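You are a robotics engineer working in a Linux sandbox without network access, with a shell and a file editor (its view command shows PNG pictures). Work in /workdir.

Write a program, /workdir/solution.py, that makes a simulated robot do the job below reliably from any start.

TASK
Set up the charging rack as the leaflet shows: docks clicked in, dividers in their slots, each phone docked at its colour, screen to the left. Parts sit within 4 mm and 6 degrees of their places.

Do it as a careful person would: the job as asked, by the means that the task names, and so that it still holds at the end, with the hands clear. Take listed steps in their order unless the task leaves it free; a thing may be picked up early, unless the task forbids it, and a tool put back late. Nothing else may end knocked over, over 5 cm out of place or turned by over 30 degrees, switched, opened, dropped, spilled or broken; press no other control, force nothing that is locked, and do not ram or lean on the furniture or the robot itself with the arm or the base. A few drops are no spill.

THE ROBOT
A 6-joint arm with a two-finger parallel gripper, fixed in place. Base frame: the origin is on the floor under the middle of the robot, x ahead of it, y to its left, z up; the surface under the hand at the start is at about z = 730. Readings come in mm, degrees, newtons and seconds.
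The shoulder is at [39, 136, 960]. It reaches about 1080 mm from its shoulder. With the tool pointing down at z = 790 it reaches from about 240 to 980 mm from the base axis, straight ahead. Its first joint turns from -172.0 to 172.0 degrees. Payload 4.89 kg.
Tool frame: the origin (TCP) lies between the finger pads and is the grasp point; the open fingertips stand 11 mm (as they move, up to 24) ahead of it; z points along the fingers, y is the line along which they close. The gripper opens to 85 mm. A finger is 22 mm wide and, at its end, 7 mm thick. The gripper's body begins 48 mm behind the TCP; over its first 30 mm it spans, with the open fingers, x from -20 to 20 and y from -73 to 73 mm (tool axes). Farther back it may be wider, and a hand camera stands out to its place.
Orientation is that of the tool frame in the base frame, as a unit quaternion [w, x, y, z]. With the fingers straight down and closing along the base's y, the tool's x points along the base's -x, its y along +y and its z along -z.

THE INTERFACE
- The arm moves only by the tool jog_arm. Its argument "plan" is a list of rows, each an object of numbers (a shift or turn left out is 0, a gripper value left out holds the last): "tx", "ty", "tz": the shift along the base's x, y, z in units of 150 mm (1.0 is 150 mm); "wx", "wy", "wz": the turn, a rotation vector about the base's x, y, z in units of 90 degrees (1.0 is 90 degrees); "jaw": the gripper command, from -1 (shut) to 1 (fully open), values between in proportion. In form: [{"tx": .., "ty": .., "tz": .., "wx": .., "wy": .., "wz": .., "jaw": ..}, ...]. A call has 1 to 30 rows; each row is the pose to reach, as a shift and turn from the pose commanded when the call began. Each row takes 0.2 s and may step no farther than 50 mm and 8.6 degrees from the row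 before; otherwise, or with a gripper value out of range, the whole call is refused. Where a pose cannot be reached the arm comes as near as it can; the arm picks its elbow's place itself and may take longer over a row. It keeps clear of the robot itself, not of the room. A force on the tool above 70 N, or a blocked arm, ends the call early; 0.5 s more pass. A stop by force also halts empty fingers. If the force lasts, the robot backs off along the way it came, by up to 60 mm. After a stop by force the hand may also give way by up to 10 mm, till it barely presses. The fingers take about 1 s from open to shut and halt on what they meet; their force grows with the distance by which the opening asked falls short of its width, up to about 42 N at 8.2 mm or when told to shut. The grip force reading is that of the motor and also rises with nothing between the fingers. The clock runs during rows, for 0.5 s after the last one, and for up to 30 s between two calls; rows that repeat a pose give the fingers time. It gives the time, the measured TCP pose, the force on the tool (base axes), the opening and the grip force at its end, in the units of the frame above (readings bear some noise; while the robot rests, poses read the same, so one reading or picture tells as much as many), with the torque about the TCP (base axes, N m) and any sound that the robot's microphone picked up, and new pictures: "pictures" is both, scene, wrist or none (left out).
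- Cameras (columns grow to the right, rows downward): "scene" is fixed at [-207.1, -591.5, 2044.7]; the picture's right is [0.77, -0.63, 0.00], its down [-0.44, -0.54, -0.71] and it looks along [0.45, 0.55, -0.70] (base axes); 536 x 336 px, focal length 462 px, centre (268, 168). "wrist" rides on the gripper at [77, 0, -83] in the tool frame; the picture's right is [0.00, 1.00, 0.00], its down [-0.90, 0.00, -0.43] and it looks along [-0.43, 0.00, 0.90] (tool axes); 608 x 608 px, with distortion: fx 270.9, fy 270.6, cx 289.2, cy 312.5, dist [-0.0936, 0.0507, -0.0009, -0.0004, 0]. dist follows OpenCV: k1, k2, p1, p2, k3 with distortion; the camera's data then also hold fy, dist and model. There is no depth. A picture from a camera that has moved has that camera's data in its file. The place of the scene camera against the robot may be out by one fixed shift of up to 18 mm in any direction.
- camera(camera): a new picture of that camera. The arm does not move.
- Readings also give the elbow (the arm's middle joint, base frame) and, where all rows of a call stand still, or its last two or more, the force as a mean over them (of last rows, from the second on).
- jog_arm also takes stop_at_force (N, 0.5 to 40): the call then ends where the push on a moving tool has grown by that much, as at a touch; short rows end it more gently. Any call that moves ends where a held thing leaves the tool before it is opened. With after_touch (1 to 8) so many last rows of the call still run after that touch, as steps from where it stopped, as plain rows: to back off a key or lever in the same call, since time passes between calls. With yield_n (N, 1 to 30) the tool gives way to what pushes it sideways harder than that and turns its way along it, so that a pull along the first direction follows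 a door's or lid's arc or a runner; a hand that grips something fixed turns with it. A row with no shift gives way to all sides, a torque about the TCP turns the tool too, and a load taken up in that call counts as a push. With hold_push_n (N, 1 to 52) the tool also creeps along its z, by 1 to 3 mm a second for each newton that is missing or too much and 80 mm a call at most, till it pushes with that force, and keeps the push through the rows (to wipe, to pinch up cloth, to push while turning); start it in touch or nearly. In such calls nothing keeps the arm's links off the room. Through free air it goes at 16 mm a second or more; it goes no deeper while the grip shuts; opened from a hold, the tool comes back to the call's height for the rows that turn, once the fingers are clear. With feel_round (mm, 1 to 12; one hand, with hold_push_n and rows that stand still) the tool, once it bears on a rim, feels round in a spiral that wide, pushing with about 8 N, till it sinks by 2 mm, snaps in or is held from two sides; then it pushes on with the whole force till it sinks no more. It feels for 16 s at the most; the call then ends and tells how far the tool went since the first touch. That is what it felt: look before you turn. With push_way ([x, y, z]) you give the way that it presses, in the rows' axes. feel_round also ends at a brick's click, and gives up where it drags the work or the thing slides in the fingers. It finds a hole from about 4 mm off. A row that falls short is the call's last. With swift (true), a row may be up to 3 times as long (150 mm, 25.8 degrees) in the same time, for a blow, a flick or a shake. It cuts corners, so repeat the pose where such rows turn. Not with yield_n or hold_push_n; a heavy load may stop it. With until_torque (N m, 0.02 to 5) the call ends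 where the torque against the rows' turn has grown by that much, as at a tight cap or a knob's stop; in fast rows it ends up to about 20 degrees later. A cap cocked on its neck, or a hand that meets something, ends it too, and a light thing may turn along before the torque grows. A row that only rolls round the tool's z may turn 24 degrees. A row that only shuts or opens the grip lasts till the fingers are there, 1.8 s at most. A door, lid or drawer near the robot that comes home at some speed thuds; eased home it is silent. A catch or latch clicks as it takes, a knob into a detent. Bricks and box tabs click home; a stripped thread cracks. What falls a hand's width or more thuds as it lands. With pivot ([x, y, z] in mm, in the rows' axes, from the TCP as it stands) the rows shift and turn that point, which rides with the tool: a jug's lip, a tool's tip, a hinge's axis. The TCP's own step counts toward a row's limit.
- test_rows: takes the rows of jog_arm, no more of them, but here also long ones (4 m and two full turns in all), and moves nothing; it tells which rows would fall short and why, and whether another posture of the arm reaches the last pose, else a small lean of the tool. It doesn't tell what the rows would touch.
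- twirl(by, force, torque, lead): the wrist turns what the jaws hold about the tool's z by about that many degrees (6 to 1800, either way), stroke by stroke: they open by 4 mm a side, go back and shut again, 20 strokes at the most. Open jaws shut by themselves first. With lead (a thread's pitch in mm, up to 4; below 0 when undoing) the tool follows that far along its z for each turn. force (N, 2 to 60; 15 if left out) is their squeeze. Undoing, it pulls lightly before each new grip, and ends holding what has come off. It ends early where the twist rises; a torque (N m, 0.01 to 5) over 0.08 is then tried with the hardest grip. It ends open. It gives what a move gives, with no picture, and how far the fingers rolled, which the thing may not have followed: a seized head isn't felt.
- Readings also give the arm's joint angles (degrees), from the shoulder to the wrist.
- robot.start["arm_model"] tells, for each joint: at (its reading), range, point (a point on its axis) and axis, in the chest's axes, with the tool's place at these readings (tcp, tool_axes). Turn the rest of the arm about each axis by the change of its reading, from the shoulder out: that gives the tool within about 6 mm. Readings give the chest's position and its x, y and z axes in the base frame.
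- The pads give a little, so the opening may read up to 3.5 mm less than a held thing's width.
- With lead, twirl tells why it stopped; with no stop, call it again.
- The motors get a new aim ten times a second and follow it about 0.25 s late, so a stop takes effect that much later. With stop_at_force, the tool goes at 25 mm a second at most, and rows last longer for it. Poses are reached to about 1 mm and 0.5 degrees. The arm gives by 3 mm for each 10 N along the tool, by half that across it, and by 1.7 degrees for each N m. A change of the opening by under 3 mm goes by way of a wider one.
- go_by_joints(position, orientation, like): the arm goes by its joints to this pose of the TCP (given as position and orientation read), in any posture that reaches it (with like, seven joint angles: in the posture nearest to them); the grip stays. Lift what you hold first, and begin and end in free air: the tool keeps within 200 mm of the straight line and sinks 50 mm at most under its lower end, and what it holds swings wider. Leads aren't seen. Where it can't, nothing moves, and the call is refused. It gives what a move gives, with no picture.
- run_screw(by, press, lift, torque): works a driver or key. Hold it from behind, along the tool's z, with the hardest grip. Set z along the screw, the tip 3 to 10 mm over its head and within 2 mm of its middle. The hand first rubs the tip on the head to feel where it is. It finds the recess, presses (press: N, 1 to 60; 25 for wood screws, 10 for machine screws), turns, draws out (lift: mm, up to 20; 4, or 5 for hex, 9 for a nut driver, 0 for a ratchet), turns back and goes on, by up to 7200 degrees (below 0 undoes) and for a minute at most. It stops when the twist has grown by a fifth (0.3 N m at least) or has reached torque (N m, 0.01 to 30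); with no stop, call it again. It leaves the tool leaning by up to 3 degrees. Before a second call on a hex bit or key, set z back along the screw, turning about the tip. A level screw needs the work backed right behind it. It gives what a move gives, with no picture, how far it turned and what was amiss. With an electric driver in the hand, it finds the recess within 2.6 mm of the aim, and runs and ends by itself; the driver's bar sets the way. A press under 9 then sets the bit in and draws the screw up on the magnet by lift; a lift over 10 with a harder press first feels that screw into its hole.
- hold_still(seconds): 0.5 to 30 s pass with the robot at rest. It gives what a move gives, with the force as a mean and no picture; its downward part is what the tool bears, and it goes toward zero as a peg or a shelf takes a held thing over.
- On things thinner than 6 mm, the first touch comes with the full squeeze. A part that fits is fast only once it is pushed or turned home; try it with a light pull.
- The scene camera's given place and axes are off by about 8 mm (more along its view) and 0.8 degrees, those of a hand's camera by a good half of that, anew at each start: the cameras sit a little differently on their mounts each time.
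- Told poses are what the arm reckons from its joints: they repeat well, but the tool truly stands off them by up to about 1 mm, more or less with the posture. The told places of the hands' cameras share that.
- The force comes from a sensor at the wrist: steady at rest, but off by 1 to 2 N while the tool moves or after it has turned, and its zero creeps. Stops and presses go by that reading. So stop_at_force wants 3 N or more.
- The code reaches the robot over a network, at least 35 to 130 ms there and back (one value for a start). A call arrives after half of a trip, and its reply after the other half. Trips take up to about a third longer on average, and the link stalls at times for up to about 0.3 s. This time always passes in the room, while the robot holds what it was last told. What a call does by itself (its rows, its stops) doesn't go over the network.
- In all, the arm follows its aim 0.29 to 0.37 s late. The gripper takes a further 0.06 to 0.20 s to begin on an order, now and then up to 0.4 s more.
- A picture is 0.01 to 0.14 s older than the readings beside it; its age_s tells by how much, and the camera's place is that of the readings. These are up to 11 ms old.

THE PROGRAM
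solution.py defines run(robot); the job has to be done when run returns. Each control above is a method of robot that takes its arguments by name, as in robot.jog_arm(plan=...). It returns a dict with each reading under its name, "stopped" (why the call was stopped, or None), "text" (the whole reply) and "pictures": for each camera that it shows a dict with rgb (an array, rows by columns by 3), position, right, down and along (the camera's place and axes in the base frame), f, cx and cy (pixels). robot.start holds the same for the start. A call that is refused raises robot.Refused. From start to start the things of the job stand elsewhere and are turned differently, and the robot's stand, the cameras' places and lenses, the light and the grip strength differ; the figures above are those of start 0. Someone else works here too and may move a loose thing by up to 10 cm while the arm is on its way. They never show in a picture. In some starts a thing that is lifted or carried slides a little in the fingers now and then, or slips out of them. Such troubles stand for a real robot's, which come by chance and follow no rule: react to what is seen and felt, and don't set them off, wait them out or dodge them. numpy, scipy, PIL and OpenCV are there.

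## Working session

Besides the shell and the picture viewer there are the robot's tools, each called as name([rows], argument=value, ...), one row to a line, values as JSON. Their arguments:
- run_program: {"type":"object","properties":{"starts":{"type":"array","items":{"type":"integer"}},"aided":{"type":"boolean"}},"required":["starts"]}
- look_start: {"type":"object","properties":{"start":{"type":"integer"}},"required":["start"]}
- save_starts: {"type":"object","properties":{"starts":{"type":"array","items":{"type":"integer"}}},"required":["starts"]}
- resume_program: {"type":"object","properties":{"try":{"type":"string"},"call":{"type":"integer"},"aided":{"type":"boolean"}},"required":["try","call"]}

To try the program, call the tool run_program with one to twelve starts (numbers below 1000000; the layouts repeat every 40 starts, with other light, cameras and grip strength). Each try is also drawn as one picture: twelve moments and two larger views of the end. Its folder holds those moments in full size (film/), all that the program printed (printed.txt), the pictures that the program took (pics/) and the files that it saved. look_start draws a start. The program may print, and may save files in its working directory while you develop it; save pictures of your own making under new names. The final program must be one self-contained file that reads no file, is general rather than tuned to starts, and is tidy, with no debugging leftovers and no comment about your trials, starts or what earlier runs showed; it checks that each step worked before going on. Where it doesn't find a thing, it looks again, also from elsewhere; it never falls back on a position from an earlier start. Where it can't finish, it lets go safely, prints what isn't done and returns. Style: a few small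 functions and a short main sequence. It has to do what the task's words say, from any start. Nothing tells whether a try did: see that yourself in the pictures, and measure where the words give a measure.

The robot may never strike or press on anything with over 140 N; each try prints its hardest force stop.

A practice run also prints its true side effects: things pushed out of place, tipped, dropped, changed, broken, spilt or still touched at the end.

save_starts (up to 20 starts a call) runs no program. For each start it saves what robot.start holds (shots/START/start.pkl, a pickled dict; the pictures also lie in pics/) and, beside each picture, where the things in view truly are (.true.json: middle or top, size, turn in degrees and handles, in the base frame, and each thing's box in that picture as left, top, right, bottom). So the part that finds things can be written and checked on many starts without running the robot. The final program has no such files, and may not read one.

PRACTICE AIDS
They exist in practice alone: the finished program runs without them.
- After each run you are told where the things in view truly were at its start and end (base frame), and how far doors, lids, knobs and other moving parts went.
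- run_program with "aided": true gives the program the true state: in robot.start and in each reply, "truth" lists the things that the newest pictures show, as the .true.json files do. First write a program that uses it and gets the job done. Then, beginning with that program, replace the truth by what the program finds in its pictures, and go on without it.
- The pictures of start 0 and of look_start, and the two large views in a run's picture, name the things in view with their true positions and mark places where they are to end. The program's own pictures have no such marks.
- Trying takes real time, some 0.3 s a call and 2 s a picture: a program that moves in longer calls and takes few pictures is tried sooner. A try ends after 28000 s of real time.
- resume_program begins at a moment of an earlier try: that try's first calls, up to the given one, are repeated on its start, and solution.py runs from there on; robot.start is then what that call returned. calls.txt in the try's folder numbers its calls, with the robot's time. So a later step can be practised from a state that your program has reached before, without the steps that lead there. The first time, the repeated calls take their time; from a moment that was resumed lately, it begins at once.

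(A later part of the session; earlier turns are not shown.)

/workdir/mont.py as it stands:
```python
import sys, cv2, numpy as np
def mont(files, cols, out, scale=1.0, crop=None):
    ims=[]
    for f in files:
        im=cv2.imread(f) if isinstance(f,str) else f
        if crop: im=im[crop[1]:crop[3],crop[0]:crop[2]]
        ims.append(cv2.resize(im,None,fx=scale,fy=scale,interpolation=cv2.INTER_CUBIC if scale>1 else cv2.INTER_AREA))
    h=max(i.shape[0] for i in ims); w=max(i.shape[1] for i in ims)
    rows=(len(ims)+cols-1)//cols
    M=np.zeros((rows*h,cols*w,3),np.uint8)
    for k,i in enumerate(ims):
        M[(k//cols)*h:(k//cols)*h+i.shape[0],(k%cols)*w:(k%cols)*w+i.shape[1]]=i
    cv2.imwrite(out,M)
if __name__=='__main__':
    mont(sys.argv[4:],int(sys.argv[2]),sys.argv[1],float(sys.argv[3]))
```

```bash
cd /workdir && cat src/d_see.py
```

```text
# ---------------------------------------------------------------- finding things

class Evidence:
    """What the views show beyond the things that are known."""

    def __init__(self, views, known):
        self.layers = []
        for view in views:
            depth, paint = view.expected(known)
            before = np.take_along_axis(view.like, paint.astype(int)[None], 0)
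            gain = np.tanh((view.like - before) / 3)
            gain[PAINTS.index("glass")] *= 0.3
            self.layers.append((view, depth, gain))

    def gains(self, points, paints):
        """For each view: which points it shows, and how much better the paints suit them."""
        for view, depth, gain in self.layers:
            pixels = view.pixels(points)
            seen = view.inside(pixels)
            u, v = np.moveaxis(np.where(seen[..., None], pixels + 0.5, 0).astype(int), -1, 0)
            seen &= norm(points - view.eye, axis=-1) < depth[v, u] + 2
            yield view, seen, gain[paints, v, u]

    def weigh(self, shape, poses):
        """For each pose of the shape: the pixels that speak for it less those against it,
        and the pixels that have a say."""
        spots, areas, paints = shape.spots
        points, areas = mapped(poses, spots), areas @ np.swapaxes(poses[:, :3, :3], 1, 2)
        net, voting = 0.0, 0.0
        for view, seen, gain in self.gains(points, paints):
            back = view.eye - points
            size = seen * np.maximum((areas * back).sum(-1), 0) / norm(back, axis=-1) ** 3 * view.focal.prod()
            net, voting = net + (size * gain).sum(-1), voting + (size * (0.8 * np.abs(gain) + 0.2)).sum(-1)
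        return net, voting

    def seeds(self, shape, heights, area, count):
        """Separate points in `area`, a box, where the views agree on the shape's paint."""
        spans = [np.arange(-reach, reach, 4.0) + middle for middle, reach in zip(place(area)[:2], extent(area))]
        grid = np.stack(np.meshgrid(*spans, heights, indexing="ij"), -1)
        votes = [(seen * gain, seen) for _, seen, gain in self.gains(grid, shape.paints[0])]
        score = sum(vote for vote, _ in votes) / (sum(seen for _, seen in votes) + 0.25 * len(votes) + 0.25)
        score = ndimage.gaussian_filter(np.maximum(score, 0) ** 2, (shape.size.max() / 50,) * 2 + (0,))
        peaks = (score == ndimage.maximum_filter(score, (19, 19, 99))) & (score > 0.01)
        return grid[peaks][np.argsort(-score[peaks])[:count]]

    def climb(self, shape, poses, spread, keep=1, rounds=14, brood=20):
        """The best thing that small random steps from the `keep` best of `poses` lead to."""
        chance = np.random.default_rng(0)
        poses = np.array(poses)
        poses = poses[np.argsort(-self.weigh(shape, poses)[0])[:keep]]
        for scale in np.geomspace(1, 0.1, rounds):
            steps = chance.normal(size=(brood, len(poses), 6)) * spread * scale
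            steps *= chance.random(steps.shape) < 0.6
            steps[0] = 0
            trials = stepped(poses, steps)
            if spread[2]:
                trials = above_table(shape, trials)
            score = self.weigh(shape, trials.reshape(-1, 4, 4))[0].reshape(brood, -1)
            poses = trials[score.argmax(0), np.arange(len(poses))]
        return Thing(shape, poses[score.max(0).argmax()])

    def worth(self, thing):
        return self.weigh(thing.shape, thing.pose[None])[0][0]

    def supports(self, shape, poses):
        """For each pose: from 1, where all pixels speak for the shape, to -1, where all speak against it."""
        net, voting = self.weigh(shape, poses)
        return net / (voting + 50)

    def support(self, thing):
        return self.supports(thing.shape, thing.pose[None])[0]


def stepped(poses, steps):
    """The poses, turned about their own places and shifted; both in the base's axes."""
    moved = turn(*np.moveaxis(steps[..., 3:], -1, 0)) @ poses
    moved[..., :3, 3] = place(poses) + steps[..., :3]
    return moved


def above_table(shape, poses):
    """The poses, raised where the shape would sink into the table."""
    poses[..., 2, 3] += np.maximum(TABLE - mapped(poses, shape.corners)[..., 2].min(-1), 0)
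    return poses


def outline(view, thing, others):
    """The visible points of the thing's outline, their outward directions and their paints."""
    points, a, b, index = thing.shape.edges
    radius, paints = thing.shape.rounded * (index == 0), thing.shape.paints[index]
    points, a, b = mapped(thing.pose, points), a @ thing.pose[:3, :3].T, b @ thing.pose[:3, :3].T
    back = view.eye - points
    outward = unit(np.cross(np.cross(a, b), back))
    outward *= np.sign((outward * (a + b)).sum(1))[:, None]
    keep = (a * back).sum(1) * (b * back).sum(1) < 0
    points, outward = (points + radius[:, None] * outward)[keep], outward[keep]
    own = thing.solids[int(thing.shape.rounded > 0):]
    seen = view.sees(points, np.concatenate([others, own])) & view.sees(points + 1.5 * outward, others)
    return points[seen], outward[seen], np.cross(a, b)[keep][seen], paints[keep][seen]


def match_edges(view, thing, others, span):
    """Finds the thing's outline in the picture, up to `span` mm from where it is expected.
    Gives the points in the thing's frame, their pixels and the edges' normals there."""
    points, outward, along, paints = outline(view, thing, others)
    at = view.pixels(points)
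    tangent = unit(view.pixels(points + along) - at)
    normal = view.pixels(points + outward) - at
    normal -= tangent * (normal * tangent).sum(1)[:, None]
    reach = np.clip(span * norm(normal, axis=1), 1.5, 14)[:, None]
    normal = unit(normal)
    ticks = np.arange(-17, 17.1, 0.5)
    lines = (at[:, None] + ticks[:, None] * normal[:, None])[None] + np.multiply.outer([-1, 0, 1], tangent)[:, :, None]
    v, u = lines[..., 1], lines[..., 0]
    colour = np.stack([ndimage.map_coordinates(view.image[..., k], [v, u], order=1).mean(0) for k in range(3)], -1)
    own = ndimage.map_coordinates(view.like, [np.broadcast_to(paints[:, None], u[1].shape), v[1], u[1]], order=1)
    slope = norm(ndimage.gaussian_filter1d(colour, 1.5, axis=1, order=1), axis=2)
    leaves = np.clip((np.roll(own, 4, axis=1) - np.roll(own, -4, axis=1)) / 3, 0.02, 1)
    peak = (slope >= np.roll(slope, 1, axis=1)) & (slope > np.roll(slope, -1, axis=1)) & (np.abs(ticks) <= reach)
    score = peak * np.sqrt(slope) * leaves * np.exp(-(ticks / reach) ** 2)
    best, rows = score.argmax(1), np.arange(len(points))
    low, top, high = (slope[rows, best + k] for k in (-1, 0, 1))
    offset = ticks[best] + 0.25 * (low - high) / np.minimum(low - 2 * top + high, -1e-6)
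    found = (score[rows, best] > 0.2) & (top > 2.5)
    return mapped(inv(thing.pose), points[found]), (at + offset[:, None] * normal)[found], normal[found], len(points)


def misfits(view, pose, match):
    points, pixels, normals, _ = match
    return ((view.pixels(mapped(pose, points)) - pixels) * normals).sum(1)


def softened(errors, scale):
    """Errors whose squares add up to a cost that outliers hardly raise."""
    return np.sign(errors) * np.sqrt(np.log1p((errors / scale) ** 2))


def fit(things, views, known, slack, spans=(4, 2.5, 1.5), frame=None):
    """Moves the things, as one body, onto their edges in the views. `slack` tells how far
    they are likely to be off along and about the axes of `frame`, by default the first's own.
    Gives the share of the outline that matches in the end."""
    frame = things[0].pose if frame is None else frame
    starts, step = [thing.pose for thing in things], np.zeros(6)

    def poses(step):
        return [frame @ nudge(step * slack) @ inv(frame) @ start for start in starts]

    def errors(step):
        moved = poses(step)
        return np.concatenate([misfits(view, moved[k], match) for view, k, match in matches])

    for span in spans:
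        matches = [(view, k, match_edges(view, thing, solids_of(set(known) - {thing}), span))
                   for view in views for k, thing in enumerate(things)]
        trust = np.sqrt(40 / (40 + len(errors(step))))
        step = least_squares(lambda step: np.r_[trust * softened(errors(step), 0.25 * span + 0.3), step], step).x
        for thing, pose in zip(things, poses(step)):
            thing.pose = pose
    return (np.abs(errors(step)) < 1).sum() / (sum(match[3] for _, _, match in matches) + 3)


def calibrate(rack, views, known):
    """Fits the rack's pose together with the camera's seat on the hand, and gives the latter."""
    start, step = rack.pose, np.zeros(12)

    def errors(step):
        rack.pose = start @ nudge(step[:6] * [9, 9, 9, 0.2, 0.2, 3])
        for view in views:
            view.pose = view.told @ nudge(step[6:] * [5, 5, 5, 0.5, 0.5, 0.5])
        return np.concatenate([misfits(view, rack.pose, match) for view, match in zip(views, matches)])

    for spans in ((6, 3, 2), None, None):
        matches = []
        for view in views:
            seen = Thing(RACK, rack.pose)
            if spans:
                seen = Evidence([view], []).climb(RACK, [rack.pose], (8, 8, 0, 0, 0, 1))
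                fit([seen], [view], known, [5, 5, 5, 0.5, 0.5, 1], spans)
            matches.append(match_edges(view, seen, solids_of(set(known) - {rack}), 1.5))
        step = least_squares(lambda step: np.r_[softened(errors(step), 3 if spans else 0.7), step], step).x
        left = errors(step)
    dbg('calibrated', step[6:] * [5, 5, 5, 0.5, 0.5, 0.5], step_of(rack.pose), np.median(np.abs(left)), len(left))
    return inv(views[0].told) @ views[0].pose


def standing(evidence, shape, height, spins, around):
    """Likely things of this shape that stand flat, with their origin at `height`."""
    offsets = list(itertools.product((-20, 20), range(-90, 91, 30), [0]))
    return [evidence.climb(shape, [shift(*seed) @ turn(z=spin) @ shift(*offset)
                                   for spin in spins for offset in offsets], (12, 12, 0, 0, 0, 6), keep=2)
            for seed in evidence.seeds(shape, [height], box((900, 900, 1), around), 8)]


def find_rack(view):
    """The rack, or None."""
    evidence = Evidence([view], [])
    found = standing(evidence, RACK, TABLE + 21, range(-30, 31, 15), place(view.tool) + [100, 0, 0])
    rack = max(found, key=evidence.support, default=None)
    if rack is None or evidence.support(rack) < 0.45:
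        return None
    dbg('rack', evidence.support(rack))
    return rack if fit([rack], [view], [], [8, 8, 8, 0.5, 0.5, 3], (8, 5, 3, 2)) > 0.3 else None


def read_labels(views, rack):
    """The phones' shapes in the order of the rack's colour labels, from the left."""
    labels = mapped(rack.pose, place(RACK.boxes[-6:]))
    paints = np.array([[phone.paints[0]] for phone in PHONES])
    match = sum(seen * gain for _, seen, gain in Evidence(views, []).gains(labels, paints))
    return [PHONES[k] for k in linear_sum_assignment(match.T, maximize=True)[1]]


def stock(evidence, shape, poses):
    """For each pose of a holder: how well the views support the better half of its parts, and their shapes."""
    spots = (poses[:, None] @ shape.places).reshape(-1, 4, 4)
    supports = {part: evidence.supports(part, spots).reshape(len(poses), -1) for part in set(shape.parts)}
    for table in np.stack([supports[part] for part in shape.parts], -1):
        places, parts = linear_sum_assignment(table, maximize=True)
        yield np.sort(table[places, parts])[len(places) // 2:].mean(), [shape.parts[k] for k in parts]


def find_holder(views, known, shape, around):
    """The holder of this shape followed by the parts that stand in it, or None."""
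    evidence = Evidence(views, known)
    found = [holder.pose for holder in standing(evidence, shape, TABLE + 18, range(0, 180, 15), around)]
    if not found:
        return None
    poses = (np.array(found)[:, None, None] @ shift(y=np.arange(-24, 25, 4)) @ turn(z=[[0], [180]])).reshape(-1, 4, 4)
    merits, shapes = zip(*stock(evidence, shape, poses))
    merits = np.c_[merits, evidence.supports(shape, poses)]
    best = merits.sum(1).argmax()
    dbg('holder', merits[best].round(2).tolist())
    if merits[best].min() < 0.3:
        return None
    holder = Thing(shape, poses[best])
    parts = [Thing(part, holder.pose @ spot, holder) for part, spot in zip(shapes[best], shape.places)]
    dbg('stock', *[PAINTS[part.shape.paints[0]][0] + '%.1f' % evidence.support(part) for part in parts])
    group = [holder, *(part for part in parts if evidence.support(part) > 0.6 * merits[best, 0])]
    fit(group, views, [*known, *group], [4, 4, 0.3, 0.1, 0.1, 2], (6, 4, 2.5, 1.5))
    return group


def face(views, known, group):
    """Turns the phone holder and its phones, which all face one way, to where the views show the screens."""
    lead = 0.0
    for phone in group[1:]:
        lead += Evidence(views, set(known) - {phone}).weigh(phone.shape, phone.pose @ turn(z=[0, 180]))[0] @ [1, -1]
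    dbg('stock facing', lead)
    for thing in group:
        thing.pose = thing.pose @ turn(z=180 * (lead < 0))


def follow_holder(views, known, group):
    """Moves a holder and the parts in it to where the views show them."""
    evidence, holder = Evidence(views, set(known) - set(group)), group[0]
    span = range(-120, 121, 20)
    poses = [shift(x, y) @ holder.pose @ turn(z=spin) for x in span for y in span for spin in (-30, -15, 0, 15, 30)]
    starts = [thing.pose for thing in group]
    options = []
    for pose in (holder.pose, evidence.climb(holder.shape, poses, (12, 12, 0, 0, 0, 6), keep=3).pose):
        for thing, start in zip(group, starts):
            thing.pose = pose @ inv(starts[0]) @ start
        fit([holder], views, known, [4, 6, 0.1, 0.05, 0.05, 2], (10, 6, 3, 2))
        options.append(holder.pose @ inv(starts[0]))
    move = max([np.eye(4), *options], key=lambda move: sum(
        evidence.worth(Thing(thing.shape, move @ start)) for thing, start in zip(group, starts)))
    for thing, start in zip(group, starts):
        thing.pose = move @ start
    dbg('followed', step_of(inv(starts[0]) @ holder.pose))


def levelled(shape, pose):
    """The pose, tipped so that one of its axes is upright, and on the table if it is nearly there."""
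    axis = np.abs(pose[2, :3]).argmax()
    tip = Rotation.align_vectors([UP], [pose[:3, axis] * np.sign(pose[2, axis])])[0]
    pose = placed_at(turn(*tip.as_rotvec(degrees=True)) @ pose, place(pose))
    height = mapped(pose, shape.corners)[:, 2].min() - TABLE
    return shift(z=-height) @ pose if height < 7 else pose


def is_level(part):
    return np.abs(part.pose[2, :3]).max() > 0.9999


def fit_loose(part, views, known, tilt):
    """Fits a part that lies about; `tilt` tells how far it may be turned unless it lies level."""
    slack = [3, 3, 0.3, 0.03, 0.03, 4] if is_level(part) else [2, 2, 2, tilt, tilt, tilt]
    return fit([part], views, known, slack, frame=shift(*place(part.pose)))


def outline_share(part, views, known):
    """The share of a part's outline that the views show, given some play in its slot."""
    return fit([Thing(part.shape, part.pose)], views, set(known) - {part}, [0.7, 0.7, 0.5, 1.5, 1, 0.5], (2.5, 1.5))


def sighted(evidence, shape, area):
    """Things of this shape, turned any way, that the colours suggest in `area`."""
    chance = np.random.default_rng(1)
    for seed in evidence.seeds(shape, TABLE + np.array([4, 15, 30, 50, 75]), area, 12):
        steps = np.c_[chance.normal(size=(600, 3)) * shape.size.max() / [7, 7, 14],
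                      Rotation.random(600, rng=chance).as_rotvec(degrees=True)]
        sides = np.repeat([np.eye(4), turn(x=90), turn(y=90)], 200, axis=0)
        level = shift(*(seed + steps[:, :3] / 2)[:, :2].T) @ turn(z=chance.uniform(0, 360, 600)) @ sides
        poses = above_table(shape, np.concatenate([stepped(shift(*seed), steps), level]))
        yield evidence.climb(shape, poses, (5, 5, 3, 12, 12, 12), 8)


def can_rest(part, known):
    """Whether the part is clear of the known things and lies on one of them or on the table."""
    inside = collides(part.solids[None], solids_of(set(known) - {part.base}), -3)[0]
    touches = collides(part.solids[None], solids_of(thing for thing in known if thing.shape is not LEAFLET), 5)[0]
    return not inside and (touches or mapped(part.pose, part.shape.corners)[:, 2].min() < TABLE + 6)


def find_loose(views, known, shape, area, hints):
    """The likeliest part of this shape: one of `hints` or one that lies in `area`. None if there is none."""
    evidence, merits = Evidence(views, known), {None: 100}

    def judge(part):
        """Notes the part's merit and tells whether it is beyond doubt."""
        if evidence.support(part) < 0.45 or not can_rest(part, known):
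            return False
        share = outline_share(part, views, known) if part.base else fit_loose(part, views, known, 6)
        dbg('candidate', place(part.pose), share, evidence.support(part), evidence.worth(part))
        if share > 0.35:
            merits[part] = share * evidence.worth(part) * (1.3 if part.base else 1.15 if is_level(part) else 1)
        return share * evidence.support(part) > 0.55 and evidence.worth(part) > 1200

    for part in itertools.chain(hints, sighted(evidence, shape, area)):
        if judge(part):
            break
    best = max(merits, key=merits.get)
    for flip in shape.flips if best and not best.base else ():
        free = evidence.climb(shape, above_table(shape, np.array([best.pose @ flip] * 3)), (3, 3, 2, 8, 8, 8), 3)
        judge(Thing(shape, levelled(shape, free.pose)))
        judge(free)
    dbg('loose', shape.name, np.sort(list(merits.values()))[::-1][:6].round())
    return max(merits, key=merits.get)


def find_leaflets(views, known, around):
    """The leaflets, which lean back on their stands."""
    span = range(-720, 721, 40)
    poses = [shift(around[0] + x, around[1] + y, TABLE) @ turn(y=28) for x in span for y in span if abs(x) < 450]
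    leaflets = []
    for _ in range(3):
        evidence = Evidence(views, known + leaflets)
        foot = evidence.climb(LEAFLET_FOOT, poses, (20, 20, 0, 0, 0, 3), keep=4)
        if evidence.support(foot) > 0.4:
            leaflets.append(Thing(LEAFLET, foot.pose))
            fit(leaflets[-1:], views, known, [8, 8, 0.1, 0.02, 0.1, 1], (12, 8, 5, 3), shift(*place(foot.pose)))
    return leaflets


def support_of(views, thing, known):
    return Evidence(views, set(known) - {thing}).support(thing)
```

```bash
cd /workdir && cat src/e_plan.py dev.py build.py kit.py; cat tmp/l4.py tmp/l1.py tmp/p4.py tmp/ed.py; cat py
```

```text
# ---------------------------------------------------------------- planning

LIFT = 42.0        # parts are lifted, and brought over their goal, this high
STAND_OFF = 55.0   # the open hand comes in, and leaves, this far along its fingers
SLIDE = 18.0       # room left below a carried part in case it slides in the fingers
LOOK_HEIGHT = TABLE + 190
MAX_LEAN = 62.0
WORK_AREA = box((570, 920, 1), (-5, 50, 0))   # in the rack's frame: where parts are looked for
# The hand keeps to the rack's part of the table: boxes, in the rack's frame, that it stays out of.
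BOUNDS = np.array([box((2000, 200, 2000), (0, 640, 0)), box((2000, 400, 130), (0, -620, 0)),
                   box((2000, 400, 700), (0, -830, 0))])
# Places in front of the rack, in its frame, where a part may be laid down, and the ways in which it may lie.
PARKING = [(-180, 0), (-180, 170), (-180, -170), (-135, 80), (-135, -80), (-225, 280)]
FLAT = (turn(z=np.arange(0, 360, 45))[:, None] @ turn(x=90) @ turn(z=[0, 180])).reshape(-1, 4, 4)

Grasp = namedtuple("Grasp", "hold width opening goal cost")


@functools.cache
def holds_of(shape):
    """Ways to hold a part: the tool's pose in its frame, the width held, the opening, and a cost."""
    top = shape.size[2] / 2
    aims = sorted({0, top - 10, 10 - top, *(side * max(top - 25, 0) for side in (1, -1))})
    tilt, side, aim, beyond = np.reshape(np.meshgrid(range(0, 360, 5), (0, 180), aims, range(-10, 19)), (4, -1))
    low, high = shape.corners[:, 2].min(), shape.corners[:, 2].max()
    across = [(np.eye(4), 0, shape.size[1], 0), (np.eye(4), 90, shape.size[0], 15),
              (shift(z=(low + high) / 2) @ turn(y=90), 90, high - low, 40)]
    ways = []
    for frame, spin, width, cost in (way for way in across if way[2] < FULL_GAP):
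        tip = tip_ahead(width)
        holds = frame @ shift(z=aim) @ turn(z=spin + side) @ turn(y=tilt) @ DOWN @ shift(z=beyond - tip)
        pad = [(x * PAD_WIDTH / 2, 0, tip + (z - 1) * PAD_LENGTH / 2)
               for x in middles(PAD_WIDTH, 2) for z in middles(PAD_LENGTH, 2)]
        overlap = (np.abs(mapped(holds, pad)) < shape.size / 2).all(-1).mean(-1)
        usable = (overlap > 0) & ~collides(holds[:, None] @ hand_boxes(width + 8), shape.solids, 3)
        costs = cost + 25 / np.sqrt(np.minimum(overlap[usable], 0.75))
        for room, extra in ((16, 0), (8, 20)):
            sizes = np.broadcast_arrays(width, min(width + room, FULL_GAP), costs + extra)
            ways.append((holds[usable], *sizes))
    return [np.concatenate(column) for column in zip(*ways)]


@functools.cache
def closing_hand(width, opening):
    """The room that the hand takes as it closes on a part."""
    return np.concatenate([hand_boxes(opening), hand_boxes(width)[5:]])


def looking(target, distance, *angles):
    """The pose of the tool that shows `target` well clear of the fingers."""
    tool = pointing(*angles)
    point = np.asarray(target) - tool[:3, :3] @ (EYE + distance * turn(y=-5)[:3, 2])
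    return placed_at(tool, np.maximum(point, [-np.inf, -np.inf, LOOK_HEIGHT]))


class Space:
    """Finds grasps and routes among the things."""

    def __init__(self, reach, rack, things):
        self.reach, self.rack, self.front = reach, rack, mapped(rack.pose, (-300, 0, 100))
        self.obstacles = np.concatenate([solids_of(things), rack.pose @ BOUNDS])

    def free(self, tools, body, margin):
        """For each pose of the tool: whether it is in reach, with the wrist and
        `body`, boxes in the tool's frame, clear of everything."""
        movers = np.concatenate([tools[:, None] @ body, self.reach.wrist_boxes(tools)], axis=1)
        lowest = (place(movers) - extent(movers))[..., 2].min(1)
        return self.reach.allows(tools) & (lowest > TABLE) & ~collides(movers, self.obstacles, margin)

    def grasp(self, part, goals, margin):
        """The best grasp that takes the part to one of the goals, or None."""
        holds, widths, openings, costs = holds_of(part.shape)
        picks, puts = part.pose @ holds, np.array(goals)[:, None] @ holds
        for tools in (picks, puts):
            lean, camera = lean_of(tools), place(tools) + tools[..., :3, :3] @ EYE
            away = norm((camera - self.front)[..., :2], axis=-1)
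            costs = costs + np.where(lean < MAX_LEAN, 0.4 * lean + lean ** 2 / 70 + 0.15 * away, np.inf)
        ranked = np.argsort(costs, axis=None)[:np.isfinite(costs).sum()]
        for batch in np.array_split(ranked, len(ranked) // 200 + 1):
            goal, k = np.unravel_index(batch, costs.shape)
            for end, (back, up) in itertools.product(range(2), ((0, 0), (STAND_OFF, 0), (25, 0), (0, LIFT), (0, 20))):
                if len(k):
                    tools = shift(z=up) @ (picks[k], puts[goal, k])[end] @ shift(z=-back)
                    hands = np.array([closing_hand(*sizes) for sizes in zip(widths[k], openings[k])])
                    free = self.free(tools, hands, margin)
                    goal, k = goal[free], k[free]
            if len(k):
                return Grasp(holds[k[0]], widths[k[0]], openings[k[0]], goals[goal[0]], costs[goal[0], k[0]])
        return None

    def pressing(self, part, near):
        """The pose, turned as little from `near` as may be, in which the shut fingertips touch the part's top."""
        top = place(part.pose) + UP * part.shape.size[2] / 2
        spin = 90 * round(self.reach.angles(near)[0] / 90)
        for lean, more in itertools.product((0, 10, 20), (0, 90, -90, 180)):
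            tool = shift(*top) @ turn(y=-lean) @ pointing(spin + more) @ shift(z=-tip_ahead(0))
            pads = tool @ hand_boxes(0)[5:7]
            tool = shift(z=top[2] - (place(pads) - extent(pads))[:, 2].min()) @ tool
            if self.free(shift(z=[1, 20]) @ tool, hand_boxes(0), 0).all():
                return tool
        raise Trouble(f"the fingertips do not get to the {part.shape.name}")

    def parking(self, shape, turns):
        """Place by place: those poses of the shape, turned in these ways, in which it has room on the table."""
        for x, y in PARKING:
            spots = above_table(shape, shift(*mapped(self.rack.pose, (x, y, 0))[:2]) @ turns)
            yield spots[~collides(spots[:, None] @ shape.solids, self.obstacles, 30)]

    def clearing(self, part):
        """Poses of the part on the table where it has room, turned as it is."""
        return np.concatenate(list(self.parking(part.shape, placed_at(part.pose, 0)[None])))

    def parking_grasp(self, part, goals, margin):
        """The grasp that lays the part down where it can best be gripped anew for one of the goals,
        or at least gets it into the open. None if the part cannot be gripped."""
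        if not self.grasp(part, [part.pose], margin):
            return None
        for spots in self.parking(part.shape, FLAT):
            onward = [self.grasp(Thing(part.shape, spot), goals, margin) for spot in spots]
            pairs = [(self.grasp(part, [spot], margin), second) for spot, second in zip(spots, onward) if second]
            pairs = [(first.cost + second.cost, first) for first, second in pairs if first]
            if pairs:
                return min(pairs, key=lambda pair: pair[0])[1]
        return next(filter(None, (self.grasp(part, [spot], margin) for spot in self.clearing(part))), None)

    def detours(self, tool):
        """Poses above and beside the tool's, through which a route may lead."""
        spin = heading(*tool[:2, 1])
        offsets = [(0, 0)] + [far * turn(z=spin + side)[:2, 0] for far in (110, 200) for side in range(0, 360, 90)]
        return self.reach.pulled_in(np.array([shift(*offset, up) @ tool
                                              for offset in offsets for up in (0, 40, 90, 150, 220)]))

    def route(self, start, end, body, margin):
        """The stops of a short and low way, rather in front of the things than behind them,
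        on which `body` keeps `margin` clear; near both ends it may pass closer."""
        def clear(a, b):
            tools = self.reach.line(a, b, 7)
            near = np.min([norm((tools - pose)[:, :3] * [70, 70, 70, 1], axis=(1, 2)) for pose in (start, end)], 0)
            return self.free(tools, body, np.minimum(0.3 * near - 1, margin)).all()

        outs = [stop for stop in self.detours(start) if clear(start, stop)] or self.detours(start)[2:5]
        ins = [stop for stop in self.detours(end) if clear(stop, end)]
        ways = np.reshape([(start, a, b, end) for a in outs for b in ins], (-1, 4, 4, 4))
        x, _, z = np.moveaxis(mapped(inv(self.rack.pose), place(ways)), -1, 0)
        costs = norm(np.diff(place(ways), axis=1), axis=2).sum(1) + (z + 0.4 * np.abs(x + 130)).sum(1)
        for way in ways[np.argsort(costs)]:
            if clear(way[1], way[2]):
                return [stop for stop, last in zip(way[1:], way) if not np.allclose(stop, last, atol=0.01)] or [end]
        raise Trouble("there is no clear way for the hand")


# ---------------------------------------------------------------- development wrapper
import pickle as _pickle, time as _time, traceback as _tb, sys as _sys, os as _os
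_run = run
class _Recorder:
    def __init__(s, robot, replay=None):
        s.r=robot; s.Refused=robot.Refused; s.replay=replay or []; s.n=0
        s.f=open('log.pkl','wb')
        s.start=s.replay[0][2] if s.replay else robot.start
        _pickle.dump(('start',{},s.start),s.f)
    def __getattr__(s,name):
        def call(**kw):
            s.n+=1
            rep=s.replay[s.n][2] if s.n<len(s.replay) else getattr(s.r,name)(**kw)
            if s.n<len(s.replay) and s.replay[s.n][0]!=name: raise RuntimeError('replay out of step at %d'%s.n)
            _pickle.dump((name,kw,rep),s.f); s.f.flush()
            _REC['last']=rep if 'time' in rep else _REC.get('last'); _REC['n']=s.n
            return rep
        return call
_REC={}
def _load(path):
    out=[]
    with open(path,'rb') as f:
        while True:
            try: out.append(_pickle.load(f))
            except EOFError: return out
_DF=[]
_SF=[]
def dbg(*a,job=None):
    if job is not None:
        if not _SF: _SF.append(open('state.pkl','wb'))
        A=[RACK,DOCK,DIVIDER,LEAFLET,*PHONES,HOLDERS[0],HOLDERS[2],HOLDERS[1]]; T=job.things
        _pickle.dump((_REC.get('n'),a[0],job.arm.mount,[(A.index(t.shape),t.pose,T.index(t.base) if t.base in T else None) for t in T],T.index(job.held) if job.held in T else None,job.grasp and tuple(job.grasp)),_SF[0]); _SF[0].flush()
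    if not _DF: _DF.append(open(_os.environ.get('DBG','debug.txt'),'w'))
    np.set_printoptions(precision=2,suppress=True,linewidth=200)
    print(f"[{_REC.get('n')} t={(_REC.get('last') or {}).get('time')} cpu={_time.process_time():.0f}]",*[round(float(x),2) if isinstance(x,(float,np.floating)) else x for x in a],file=_DF[0],flush=True)
ROUNDS=6
_DROPS=None
if _DROPS:
    ROUNDS=8
    _carry=Job.carry; _DS={}
    def _dropping(self,end):
        if 'rng' not in _DS:
            _DS['rng']=rng=np.random.default_rng(int(abs(self.rack.pose[:3,3].sum()*1000)))
            _DS['plan']={k:set(rng.choice(6,n,replace=False).tolist()) for k,n in zip(('dock','divider','phone'),_DROPS)}
        kind=self.held.shape.name.split()[-1]; k=sum(bool(s.part) for s in self.seats if s.shape.name.endswith(kind))
        if k in _DS['plan'][kind]:
            _DS['plan'][kind].remove(k)
            load = inv(self.arm.tool) @ shift(z=[[0], [-SLIDE / 2], [-SLIDE]]) @ self.held.solids
            stops=self.space(self.held).route(self.arm.tool, end, np.concatenate([hand_boxes(self.arm.gap), *load]), 9)
            poses=[self.arm.tool]; marks=[]
            for s in stops: poses+=list(self.arm.reach.line(poses[-1],s,10)); marks.append(len(poses)-1)
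            j=int(np.clip(_DS['rng'].uniform(-0.15,1.05),0,1)*(len(poses)-1))
            self.arm.go(*[poses[m] for m in marks if m<j],poses[j])
            self.arm.grip(self.grasp.width+5); self.arm.grip(self.grasp.width-10)
            dbg('EMULATED DROP',kind,j/len(poses),place(self.arm.tool))
            self.check_hold()
        _carry(self,end)
    Job.carry=_dropping
_fh=Job.find_hole; _RNG=[]
def _offset_hole(self,goal,entry):
    if not _RNG: _RNG.append(np.random.default_rng(int(abs(self.rack.pose[:3,3].sum()*977))))
    off=_RNG[0].uniform(-2.2,2.2,2); self.push=float(_RNG[0].choice([3,5,8]))
    dbg('INJECT',self.held.shape.name,off,self.push)
    _fh(self,shift(*off)@goal,entry)
Job.find_hole=_offset_hole
_RESUME=None
def run(robot):
    replay=_load(_RESUME[0])[:_RESUME[1]+1] if _RESUME else None
    _run(_Recorder(robot,replay))
import sys,glob,re
# usage: build.py [final | dev | exp FILE] [resume_log n]
mode=sys.argv[1] if len(sys.argv)>1 else 'dev'
files=sorted(glob.glob('/workdir/src/*.py'))
rest=sys.argv[2:]
if mode=='exp': files=[f for f in files if not f.endswith('z_job.py') or 'withjob' in open(rest[0]).read()]+[rest[0]]; rest=rest[1:]
t=''.join(open(f).read() for f in files)
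if mode=='final':
    t=re.sub(r'(?m)^\s*dbg\(.*\)\n','',t) if False else ''.join(l for l in t.splitlines(True) if not l.lstrip().startswith('dbg('))
else:
    d=open('/workdir/dev.py').read()
    if rest: d=d.replace('_RESUME=None',f'_RESUME=({rest[0]!r},{int(rest[1])})')
    import os
    if os.environ.get('DROPS'): d=d.replace('_DROPS=None','_DROPS='+os.environ['DROPS'])
    t+=d
open('/workdir/solution.py','w').write(t); print(len(t.splitlines()),'lines')
import sys; sys.path.insert(0,'/workdir')
from lib import *
exec(compile(source(os.environ.get('UPTO','y')),'SRC','exec'))
def views(run,mount=np.eye(4),which=None):
    a=Arm.__new__(Arm); out=[]
    P=pics(run)
    for last,p in (P if which is None else [P[k] for k in which]):
        a.take(last); out.append(View(p,mount,a.tool,a.gap))
    return out
def draw(view,things,scale=1,crop=None,known=None):
    im=cv2.resize(view.image[...,::-1].astype(np.uint8),None,fx=scale,fy=scale,interpolation=cv2.INTER_CUBIC)
    for t in things:
        p=outline(view,t,solids_of(set(known or things)-{t}))[0]
        for u,v in view.pixels(p): cv2.circle(im,(int(((u+.5)*scale-.5)*16),int(((v+.5)*scale-.5)*16)),10,(255,0,255),-1,cv2.LINE_AA,4)
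    return im if crop is None else im[int(crop[1]*scale):int(crop[3]*scale),int(crop[0]*scale):int(crop[2]*scale)]
def around_crop(view,things,point,size=70,out=300,known=None):
    s=out/(2*size); im=draw(view,things,s,known=known); u,v=(view.pixels(np.array(point,float))*s).astype(int)
    im=cv2.copyMakeBorder(im,out,out,out,out,cv2.BORDER_CONSTANT); u=np.clip(u,-out//2,im.shape[1]-2*out+out//2); v=np.clip(v,-out//2,im.shape[0]-2*out+out//2)
    return im[v+out-out//2:v+out+out//2,u+out-out//2:u+out+out//2]
def classes(v):
    pal=np.array([(150,200,150),(40,90,140),(160,140,130),(255,255,255),(120,120,120),(0,0,0),(60,0,60),(0,0,255),(255,0,0),(0,160,0),(0,255,255),(255,0,160),(0,128,255)],np.uint8)
    c=v.like[:12].argmax(0); c[v.like[:12].max(0)<0]=12; return pal[c]
ALL=[RACK,DOCK,DIVIDER,LEAFLET,*PHONES,HOLDERS[0],HOLDERS[2],HOLDERS[1]]
def pack(things): return [(ALL.index(t.shape),t.pose) for t in things]
def unpack(rows): return [Thing(ALL[k],p) for k,p in rows]
class Run:
    def __init__(s,name):
        s.dir=name if os.path.isdir(name) else glob.glob('runs/*'+name)[-1]
        s.L=load(s.dir+'/log.pkl'); s.S=load(s.dir+'/state.pkl'); s.reach=Reach(s.L[0][2])
    def arm(s,n):
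        a=Arm.__new__(Arm); a.clicked=True; a.reach=s.reach
        while 'position' not in s.L[n][2]: n-=1
        a.take(s.L[n][2]); return a
    def state(s,n,tag=None):
        c=[x for x in s.S if x[0]<=n and (tag is None or x[1].startswith(tag))][-1]
        T=[Thing(ALL[k],p) for k,p,b in c[3]]
        for t,(k,p,b) in zip(T,c[3]): t.base=None if b is None else T[b]
        return T,(None if c[4] is None else T[c[4]]),c[2],c[5]
    def view(s,n):
        a=s.arm(n); return View(s.L[n][2]['pictures']['wrist'],s.S[0][2],a.tool,a.gap)
    def shots(s,a,b): return [n for n in range(a,min(b+1,len(s.L))) if s.L[n][0]=='camera']
    def truth(s,n): return s.L[n][2].get('truth') or []
import os; os.environ['UPTO']='z'
from kit import *
import kit
kit.dbg=lambda *a,**k:None
np.set_printoptions(precision=0,suppress=True,linewidth=200)
for arg in sys.argv[1:]:
    d,n,name,x,y,z=arg.split(':'); R=Run(d); n=int(n); p=np.array([x,y,z],float)
    T=[t for t in R.state(n+70,'reviewed')[0] if t.base is not None or t.shape not in (DOCK,DIVIDER,*PHONES) or norm(place(t.pose)-p)>60 and False] if 0 else None
    m=[x[0] for x in R.S if x[1]=='reviewed' and x[0]>=n][0]; T=R.state(m,'reviewed')[0]
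    shape=[s for s in ALL if s.name.startswith(name)][0]
    views=[R.view(k) for k in R.shots(n-17,n)]; E=Evidence(views,T); area=T[0].pose@WORK_AREA
    seeds=E.seeds(shape,TABLE+np.array([4,15,30,50,75]),area,12); print(arg,len(views),'seed dist',norm((seeds-p)[:,:2],axis=1))
    for part in sighted(E,shape,area):
        if norm(place(part.pose)-p)<50:
            s0=E.support(part); ok=can_rest(part,T); sh=fit_loose(part,views,T,6)
            print('  ',place(part.pose),'lean %.0f'%np.degrees(np.arccos(part.pose[2,2])),'supp %.2f'%s0,ok,'share %.2f'%sh,'%.2f %.0f'%(E.support(part),E.worth(part)),can_rest(part,T))
# offline test of find_loose at every search of logged runs
import os; os.environ['UPTO']='z'
from kit import *
import re,time
np.set_printoptions(precision=1,suppress=True,linewidth=200)
V=os.environ.get('V')
import kit
def dbg(*a,job=None):
    if V: print('   ',*[round(float(x),2) if isinstance(x,(float,np.floating)) else x for x in a])
kit.dbg=dbg
for arg in sys.argv[1:]:
    name,*ns=arg.split(':'); R=Run(name)
    marks=[(x[0],x[1]) for x in R.S if x[1] in('survey','reviewed')]
    for n,tag in marks:
        if ns and str(n) not in ns: continue
        T=R.state(n,tag)[0]; loose=[t for t in T if t.base is None and t.shape in (DOCK,DIVIDER,*PHONES)]
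        known=[t for t in T if t not in loose]
        shots=[n]
        while shots[0]-2>14 and R.L[shots[0]-2][0]=='camera' or R.L[shots[0]-3][0]=='camera' and shots[0]-3>14: shots.insert(0,shots[0]-(2 if R.L[shots[0]-2][0]=='camera' else 3))
        shots=shots[-9:] if tag!='survey' else [s for s in shots if s>15]
        views=[R.view(k) for k in shots]
        miss=list((Counter([DOCK]*6+[DIVIDER]*7+PHONES)-Counter(t.shape for t in known)).elements())
        if not miss: continue
        truth={}
        for k in shots:
            for t in R.truth(k): truth[tuple(t['centre'])]=t
        print(name,n,end=' ')
        for shape in miss:
            t0=time.time(); rack=known[0]; holders=[t for t in known if isinstance(t.shape,Holder)]
            hints=[Thing(shape,h.pose@s,h) for h in holders if shape in h.shape.parts for s in h.shape.places]+[Thing(shape,rack.pose@s.spot,rack) for s in sum(stages_of(PHONES),[]) if s.shape is shape]
            p=find_loose(views,known,shape,rack.pose@WORK_AREA,hints)
            if p:
                known.append(p); c=mapped(p.pose,(p.shape.corners.min(0)+p.shape.corners.max(0))/2)
                ts=[t for t in truth.values() if shape.name in t['name']]
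                t=min(ts,key=lambda t:norm(t['centre']-c)) if ts else None
                print('   =>',shape.name,c,'lean %.0f'%np.degrees(np.arccos(p.pose[2,2])),*(('err',np.array(t['centre'])-c,t['tilt']) if t and norm(t['centre']-c)<60 else ()),'%.0fs'%(time.time()-t0))
            else: print('   => NONE',shape.name,'%.0fs'%(time.time()-t0))
import os; os.environ['UPTO']='z'
from kit import *
np.set_printoptions(precision=1,suppress=True,linewidth=200)
R=Run(sys.argv[1]); T=R.state(int(sys.argv[2]))[0]
for part in [t for t in T if t.base is None and t.shape in (DOCK,DIVIDER,*PHONES)]:
    print(part.shape.name,place(part.pose),part.pose[:3,:3].T.round(2).tolist())
    others=[t for t in T if t is not part]; holds,w,o,c=holds_of(part.shape); P=part.pose@holds
    for ww in np.unique(w):
        k=np.nonzero((w==ww)&(lean_of(P)<MAX_LEAN)&(o==o[w==ww].min()))[0]; n0=len(k)
        a=R.reach.allows(P[k]); k=k[a]; n1=len(k); k=k[R.reach.allows(P[k]@shift(z=-STAND_OFF))] if len(k) else k;  n2=len(k); k=k[R.reach.allows(shift(z=LIFT)@P[k])] if len(k) else k
        msg=''
        if len(k):
            k=k[::len(k)//800+1]
            M=np.concatenate([P[k][:,None]@closing_hand(ww,o[k[0]]),R.reach.wrist_boxes(P[k])],1)
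            low=(place(M)-extent(M))[...,2].min(1)<TABLE
            msg={t.shape.name+str(i):int(collides(M,t.solids,.5).sum()) for i,t in enumerate(others)}; msg={a:b for a,b in msg.items() if b}|{'table':int(low.sum()),'of':len(k),'free':int((~low&~collides(M,solids_of(others),.5)).sum())}
        print('  width',ww,n0,'reach',n1,n2,msg)
def sub(f,a,b,cnt=1):
    t=open(f).read(); assert t.count(a)>=1,(f,a); open(f,'w').write(t.replace(a,b,cnt))
def between(f,a,b,new):
    t=open(f).read(); i=t.index(a); j=t.index(b,i) if b else len(t); open(f,'w').write(t[:i]+new+t[j:])
#!/bin/sh
cd /workdir; PYTHONPATH=/workdir:$PYTHONPATH exec python -W ignore "$@"
```

View /workdir/tmp/m.png

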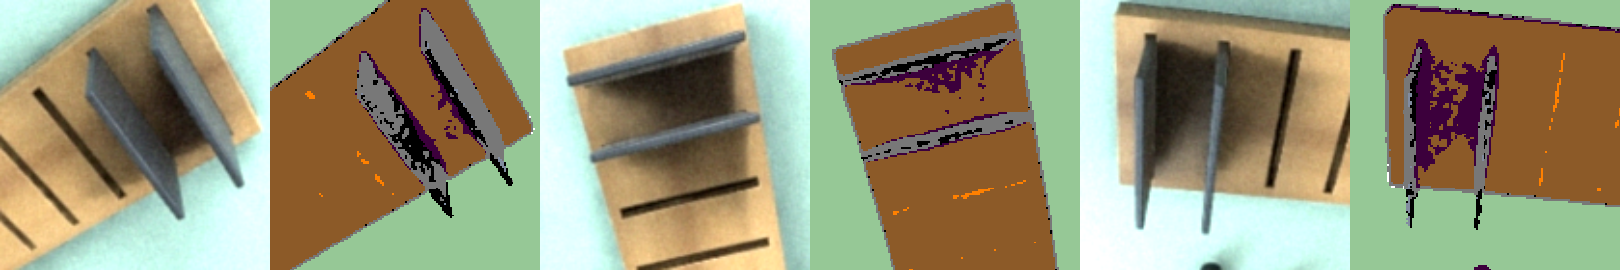

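```bash
cd /workdir && cp -r src tmp/src_v3 && ls runs | tail -30 && cat lib.py tmp/dv.py pv.py && df -h /workdir | tail -1 && free -m
```

```text
010_start82
010_start85
010_start86
010_start90
010_start97
010_start99
011_start120
011_start126
011_start139
011_start157
012_start161
012_start162
012_start166
012_start179
013_start162
013_start179
014_start201
014_start206
014_start219
014_start242
014_start250
014_start277
015_start179
015_start201
015_start206
015_start242
015_start251
015_start263
015_start265
015_start271
import pickle,glob,sys,os,time
import numpy as np, cv2
from mont import mont
np.set_printoptions(precision=2,suppress=True,linewidth=200)
def load(path):
    out=[]
    with open(path,'rb') as f:
        while True:
            try: out.append(pickle.load(f))
            except (EOFError,pickle.UnpicklingError): return out
def pics(run):
    L=load(run+'/log.pkl'); out=[]; last=None
    for n,kw,r in L:
        if 'position' in r: last=r
        if n!='start' and r.get('pictures') and 'wrist' in r['pictures']: out.append((last,r['pictures']['wrist']))
    return out
def dbg(*a,job=None): print(*[round(float(x),2) if isinstance(x,(float,np.floating)) else x for x in a])
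def source(upto='z'):
    return ''.join(open(f).read() for f in sorted(glob.glob('/workdir/src/*.py')) if os.path.basename(f)[0]<=upto)
from kit import *
# dv.py run:n:name ... crops round the true place of the stray part in the views before call n
ims=[]
for arg in sys.argv[1:]:
    d,n,x,y,z=arg.split(':'); R=Run(d); n=int(n); p=np.array([x,y,z],float); T=R.state(n)[0]
    c=[]
    for k in R.shots(n-17,n):
        v=R.view(k)
        if v.inside(v.pixels(p),40): c.append((norm(v.eye-p),k,v))
    for _,k,v in sorted(c,key=lambda x:x[0])[:5]:
        v.image=np.clip(255*(v.image/255)**0.6,0,255); im=around_crop(v,[],p,85,300).copy(); cv2.putText(im,d[-3:]+' %d'%k,(5,20),0,0.6,(0,255,255),2); ims.append(im)
    while len(ims)%5: ims.append(np.zeros_like(ims[0]))
    print(d,[(t['centre'],t['yaw'],t['tilt']) for t in R.truth(n) if norm(t['centre']-p)<25])
mont(ims,5,'tmp/m.png')
from kit import *
# pv.py run n n n ... : pictures with the model's outline
R=Run(sys.argv[1]); ims=[]
for n in sys.argv[2:]:
    v=R.view(int(n.rstrip('r'))); T=R.state(int(n.rstrip('r')))[0]
    v.image=np.clip(255*(v.image/255)**0.7,0,255)
    im=draw(v,[] if n.endswith('r') else [t for t in T if t.shape is not LEAFLET],1.2,(60,60,520,440),T)
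    cv2.putText(im,n,(5,20),0,0.6,(0,255,255),2); ims.append(im)
mont(ims,min(3,len(ims)),'tmp/m.png')
/dev/vda        252G  5.9G   76G   8% /
               total        used        free      shared  buff/cache   available
Mem:            3984         340        3590          13         278        3644
Swap:              0           0           0
```

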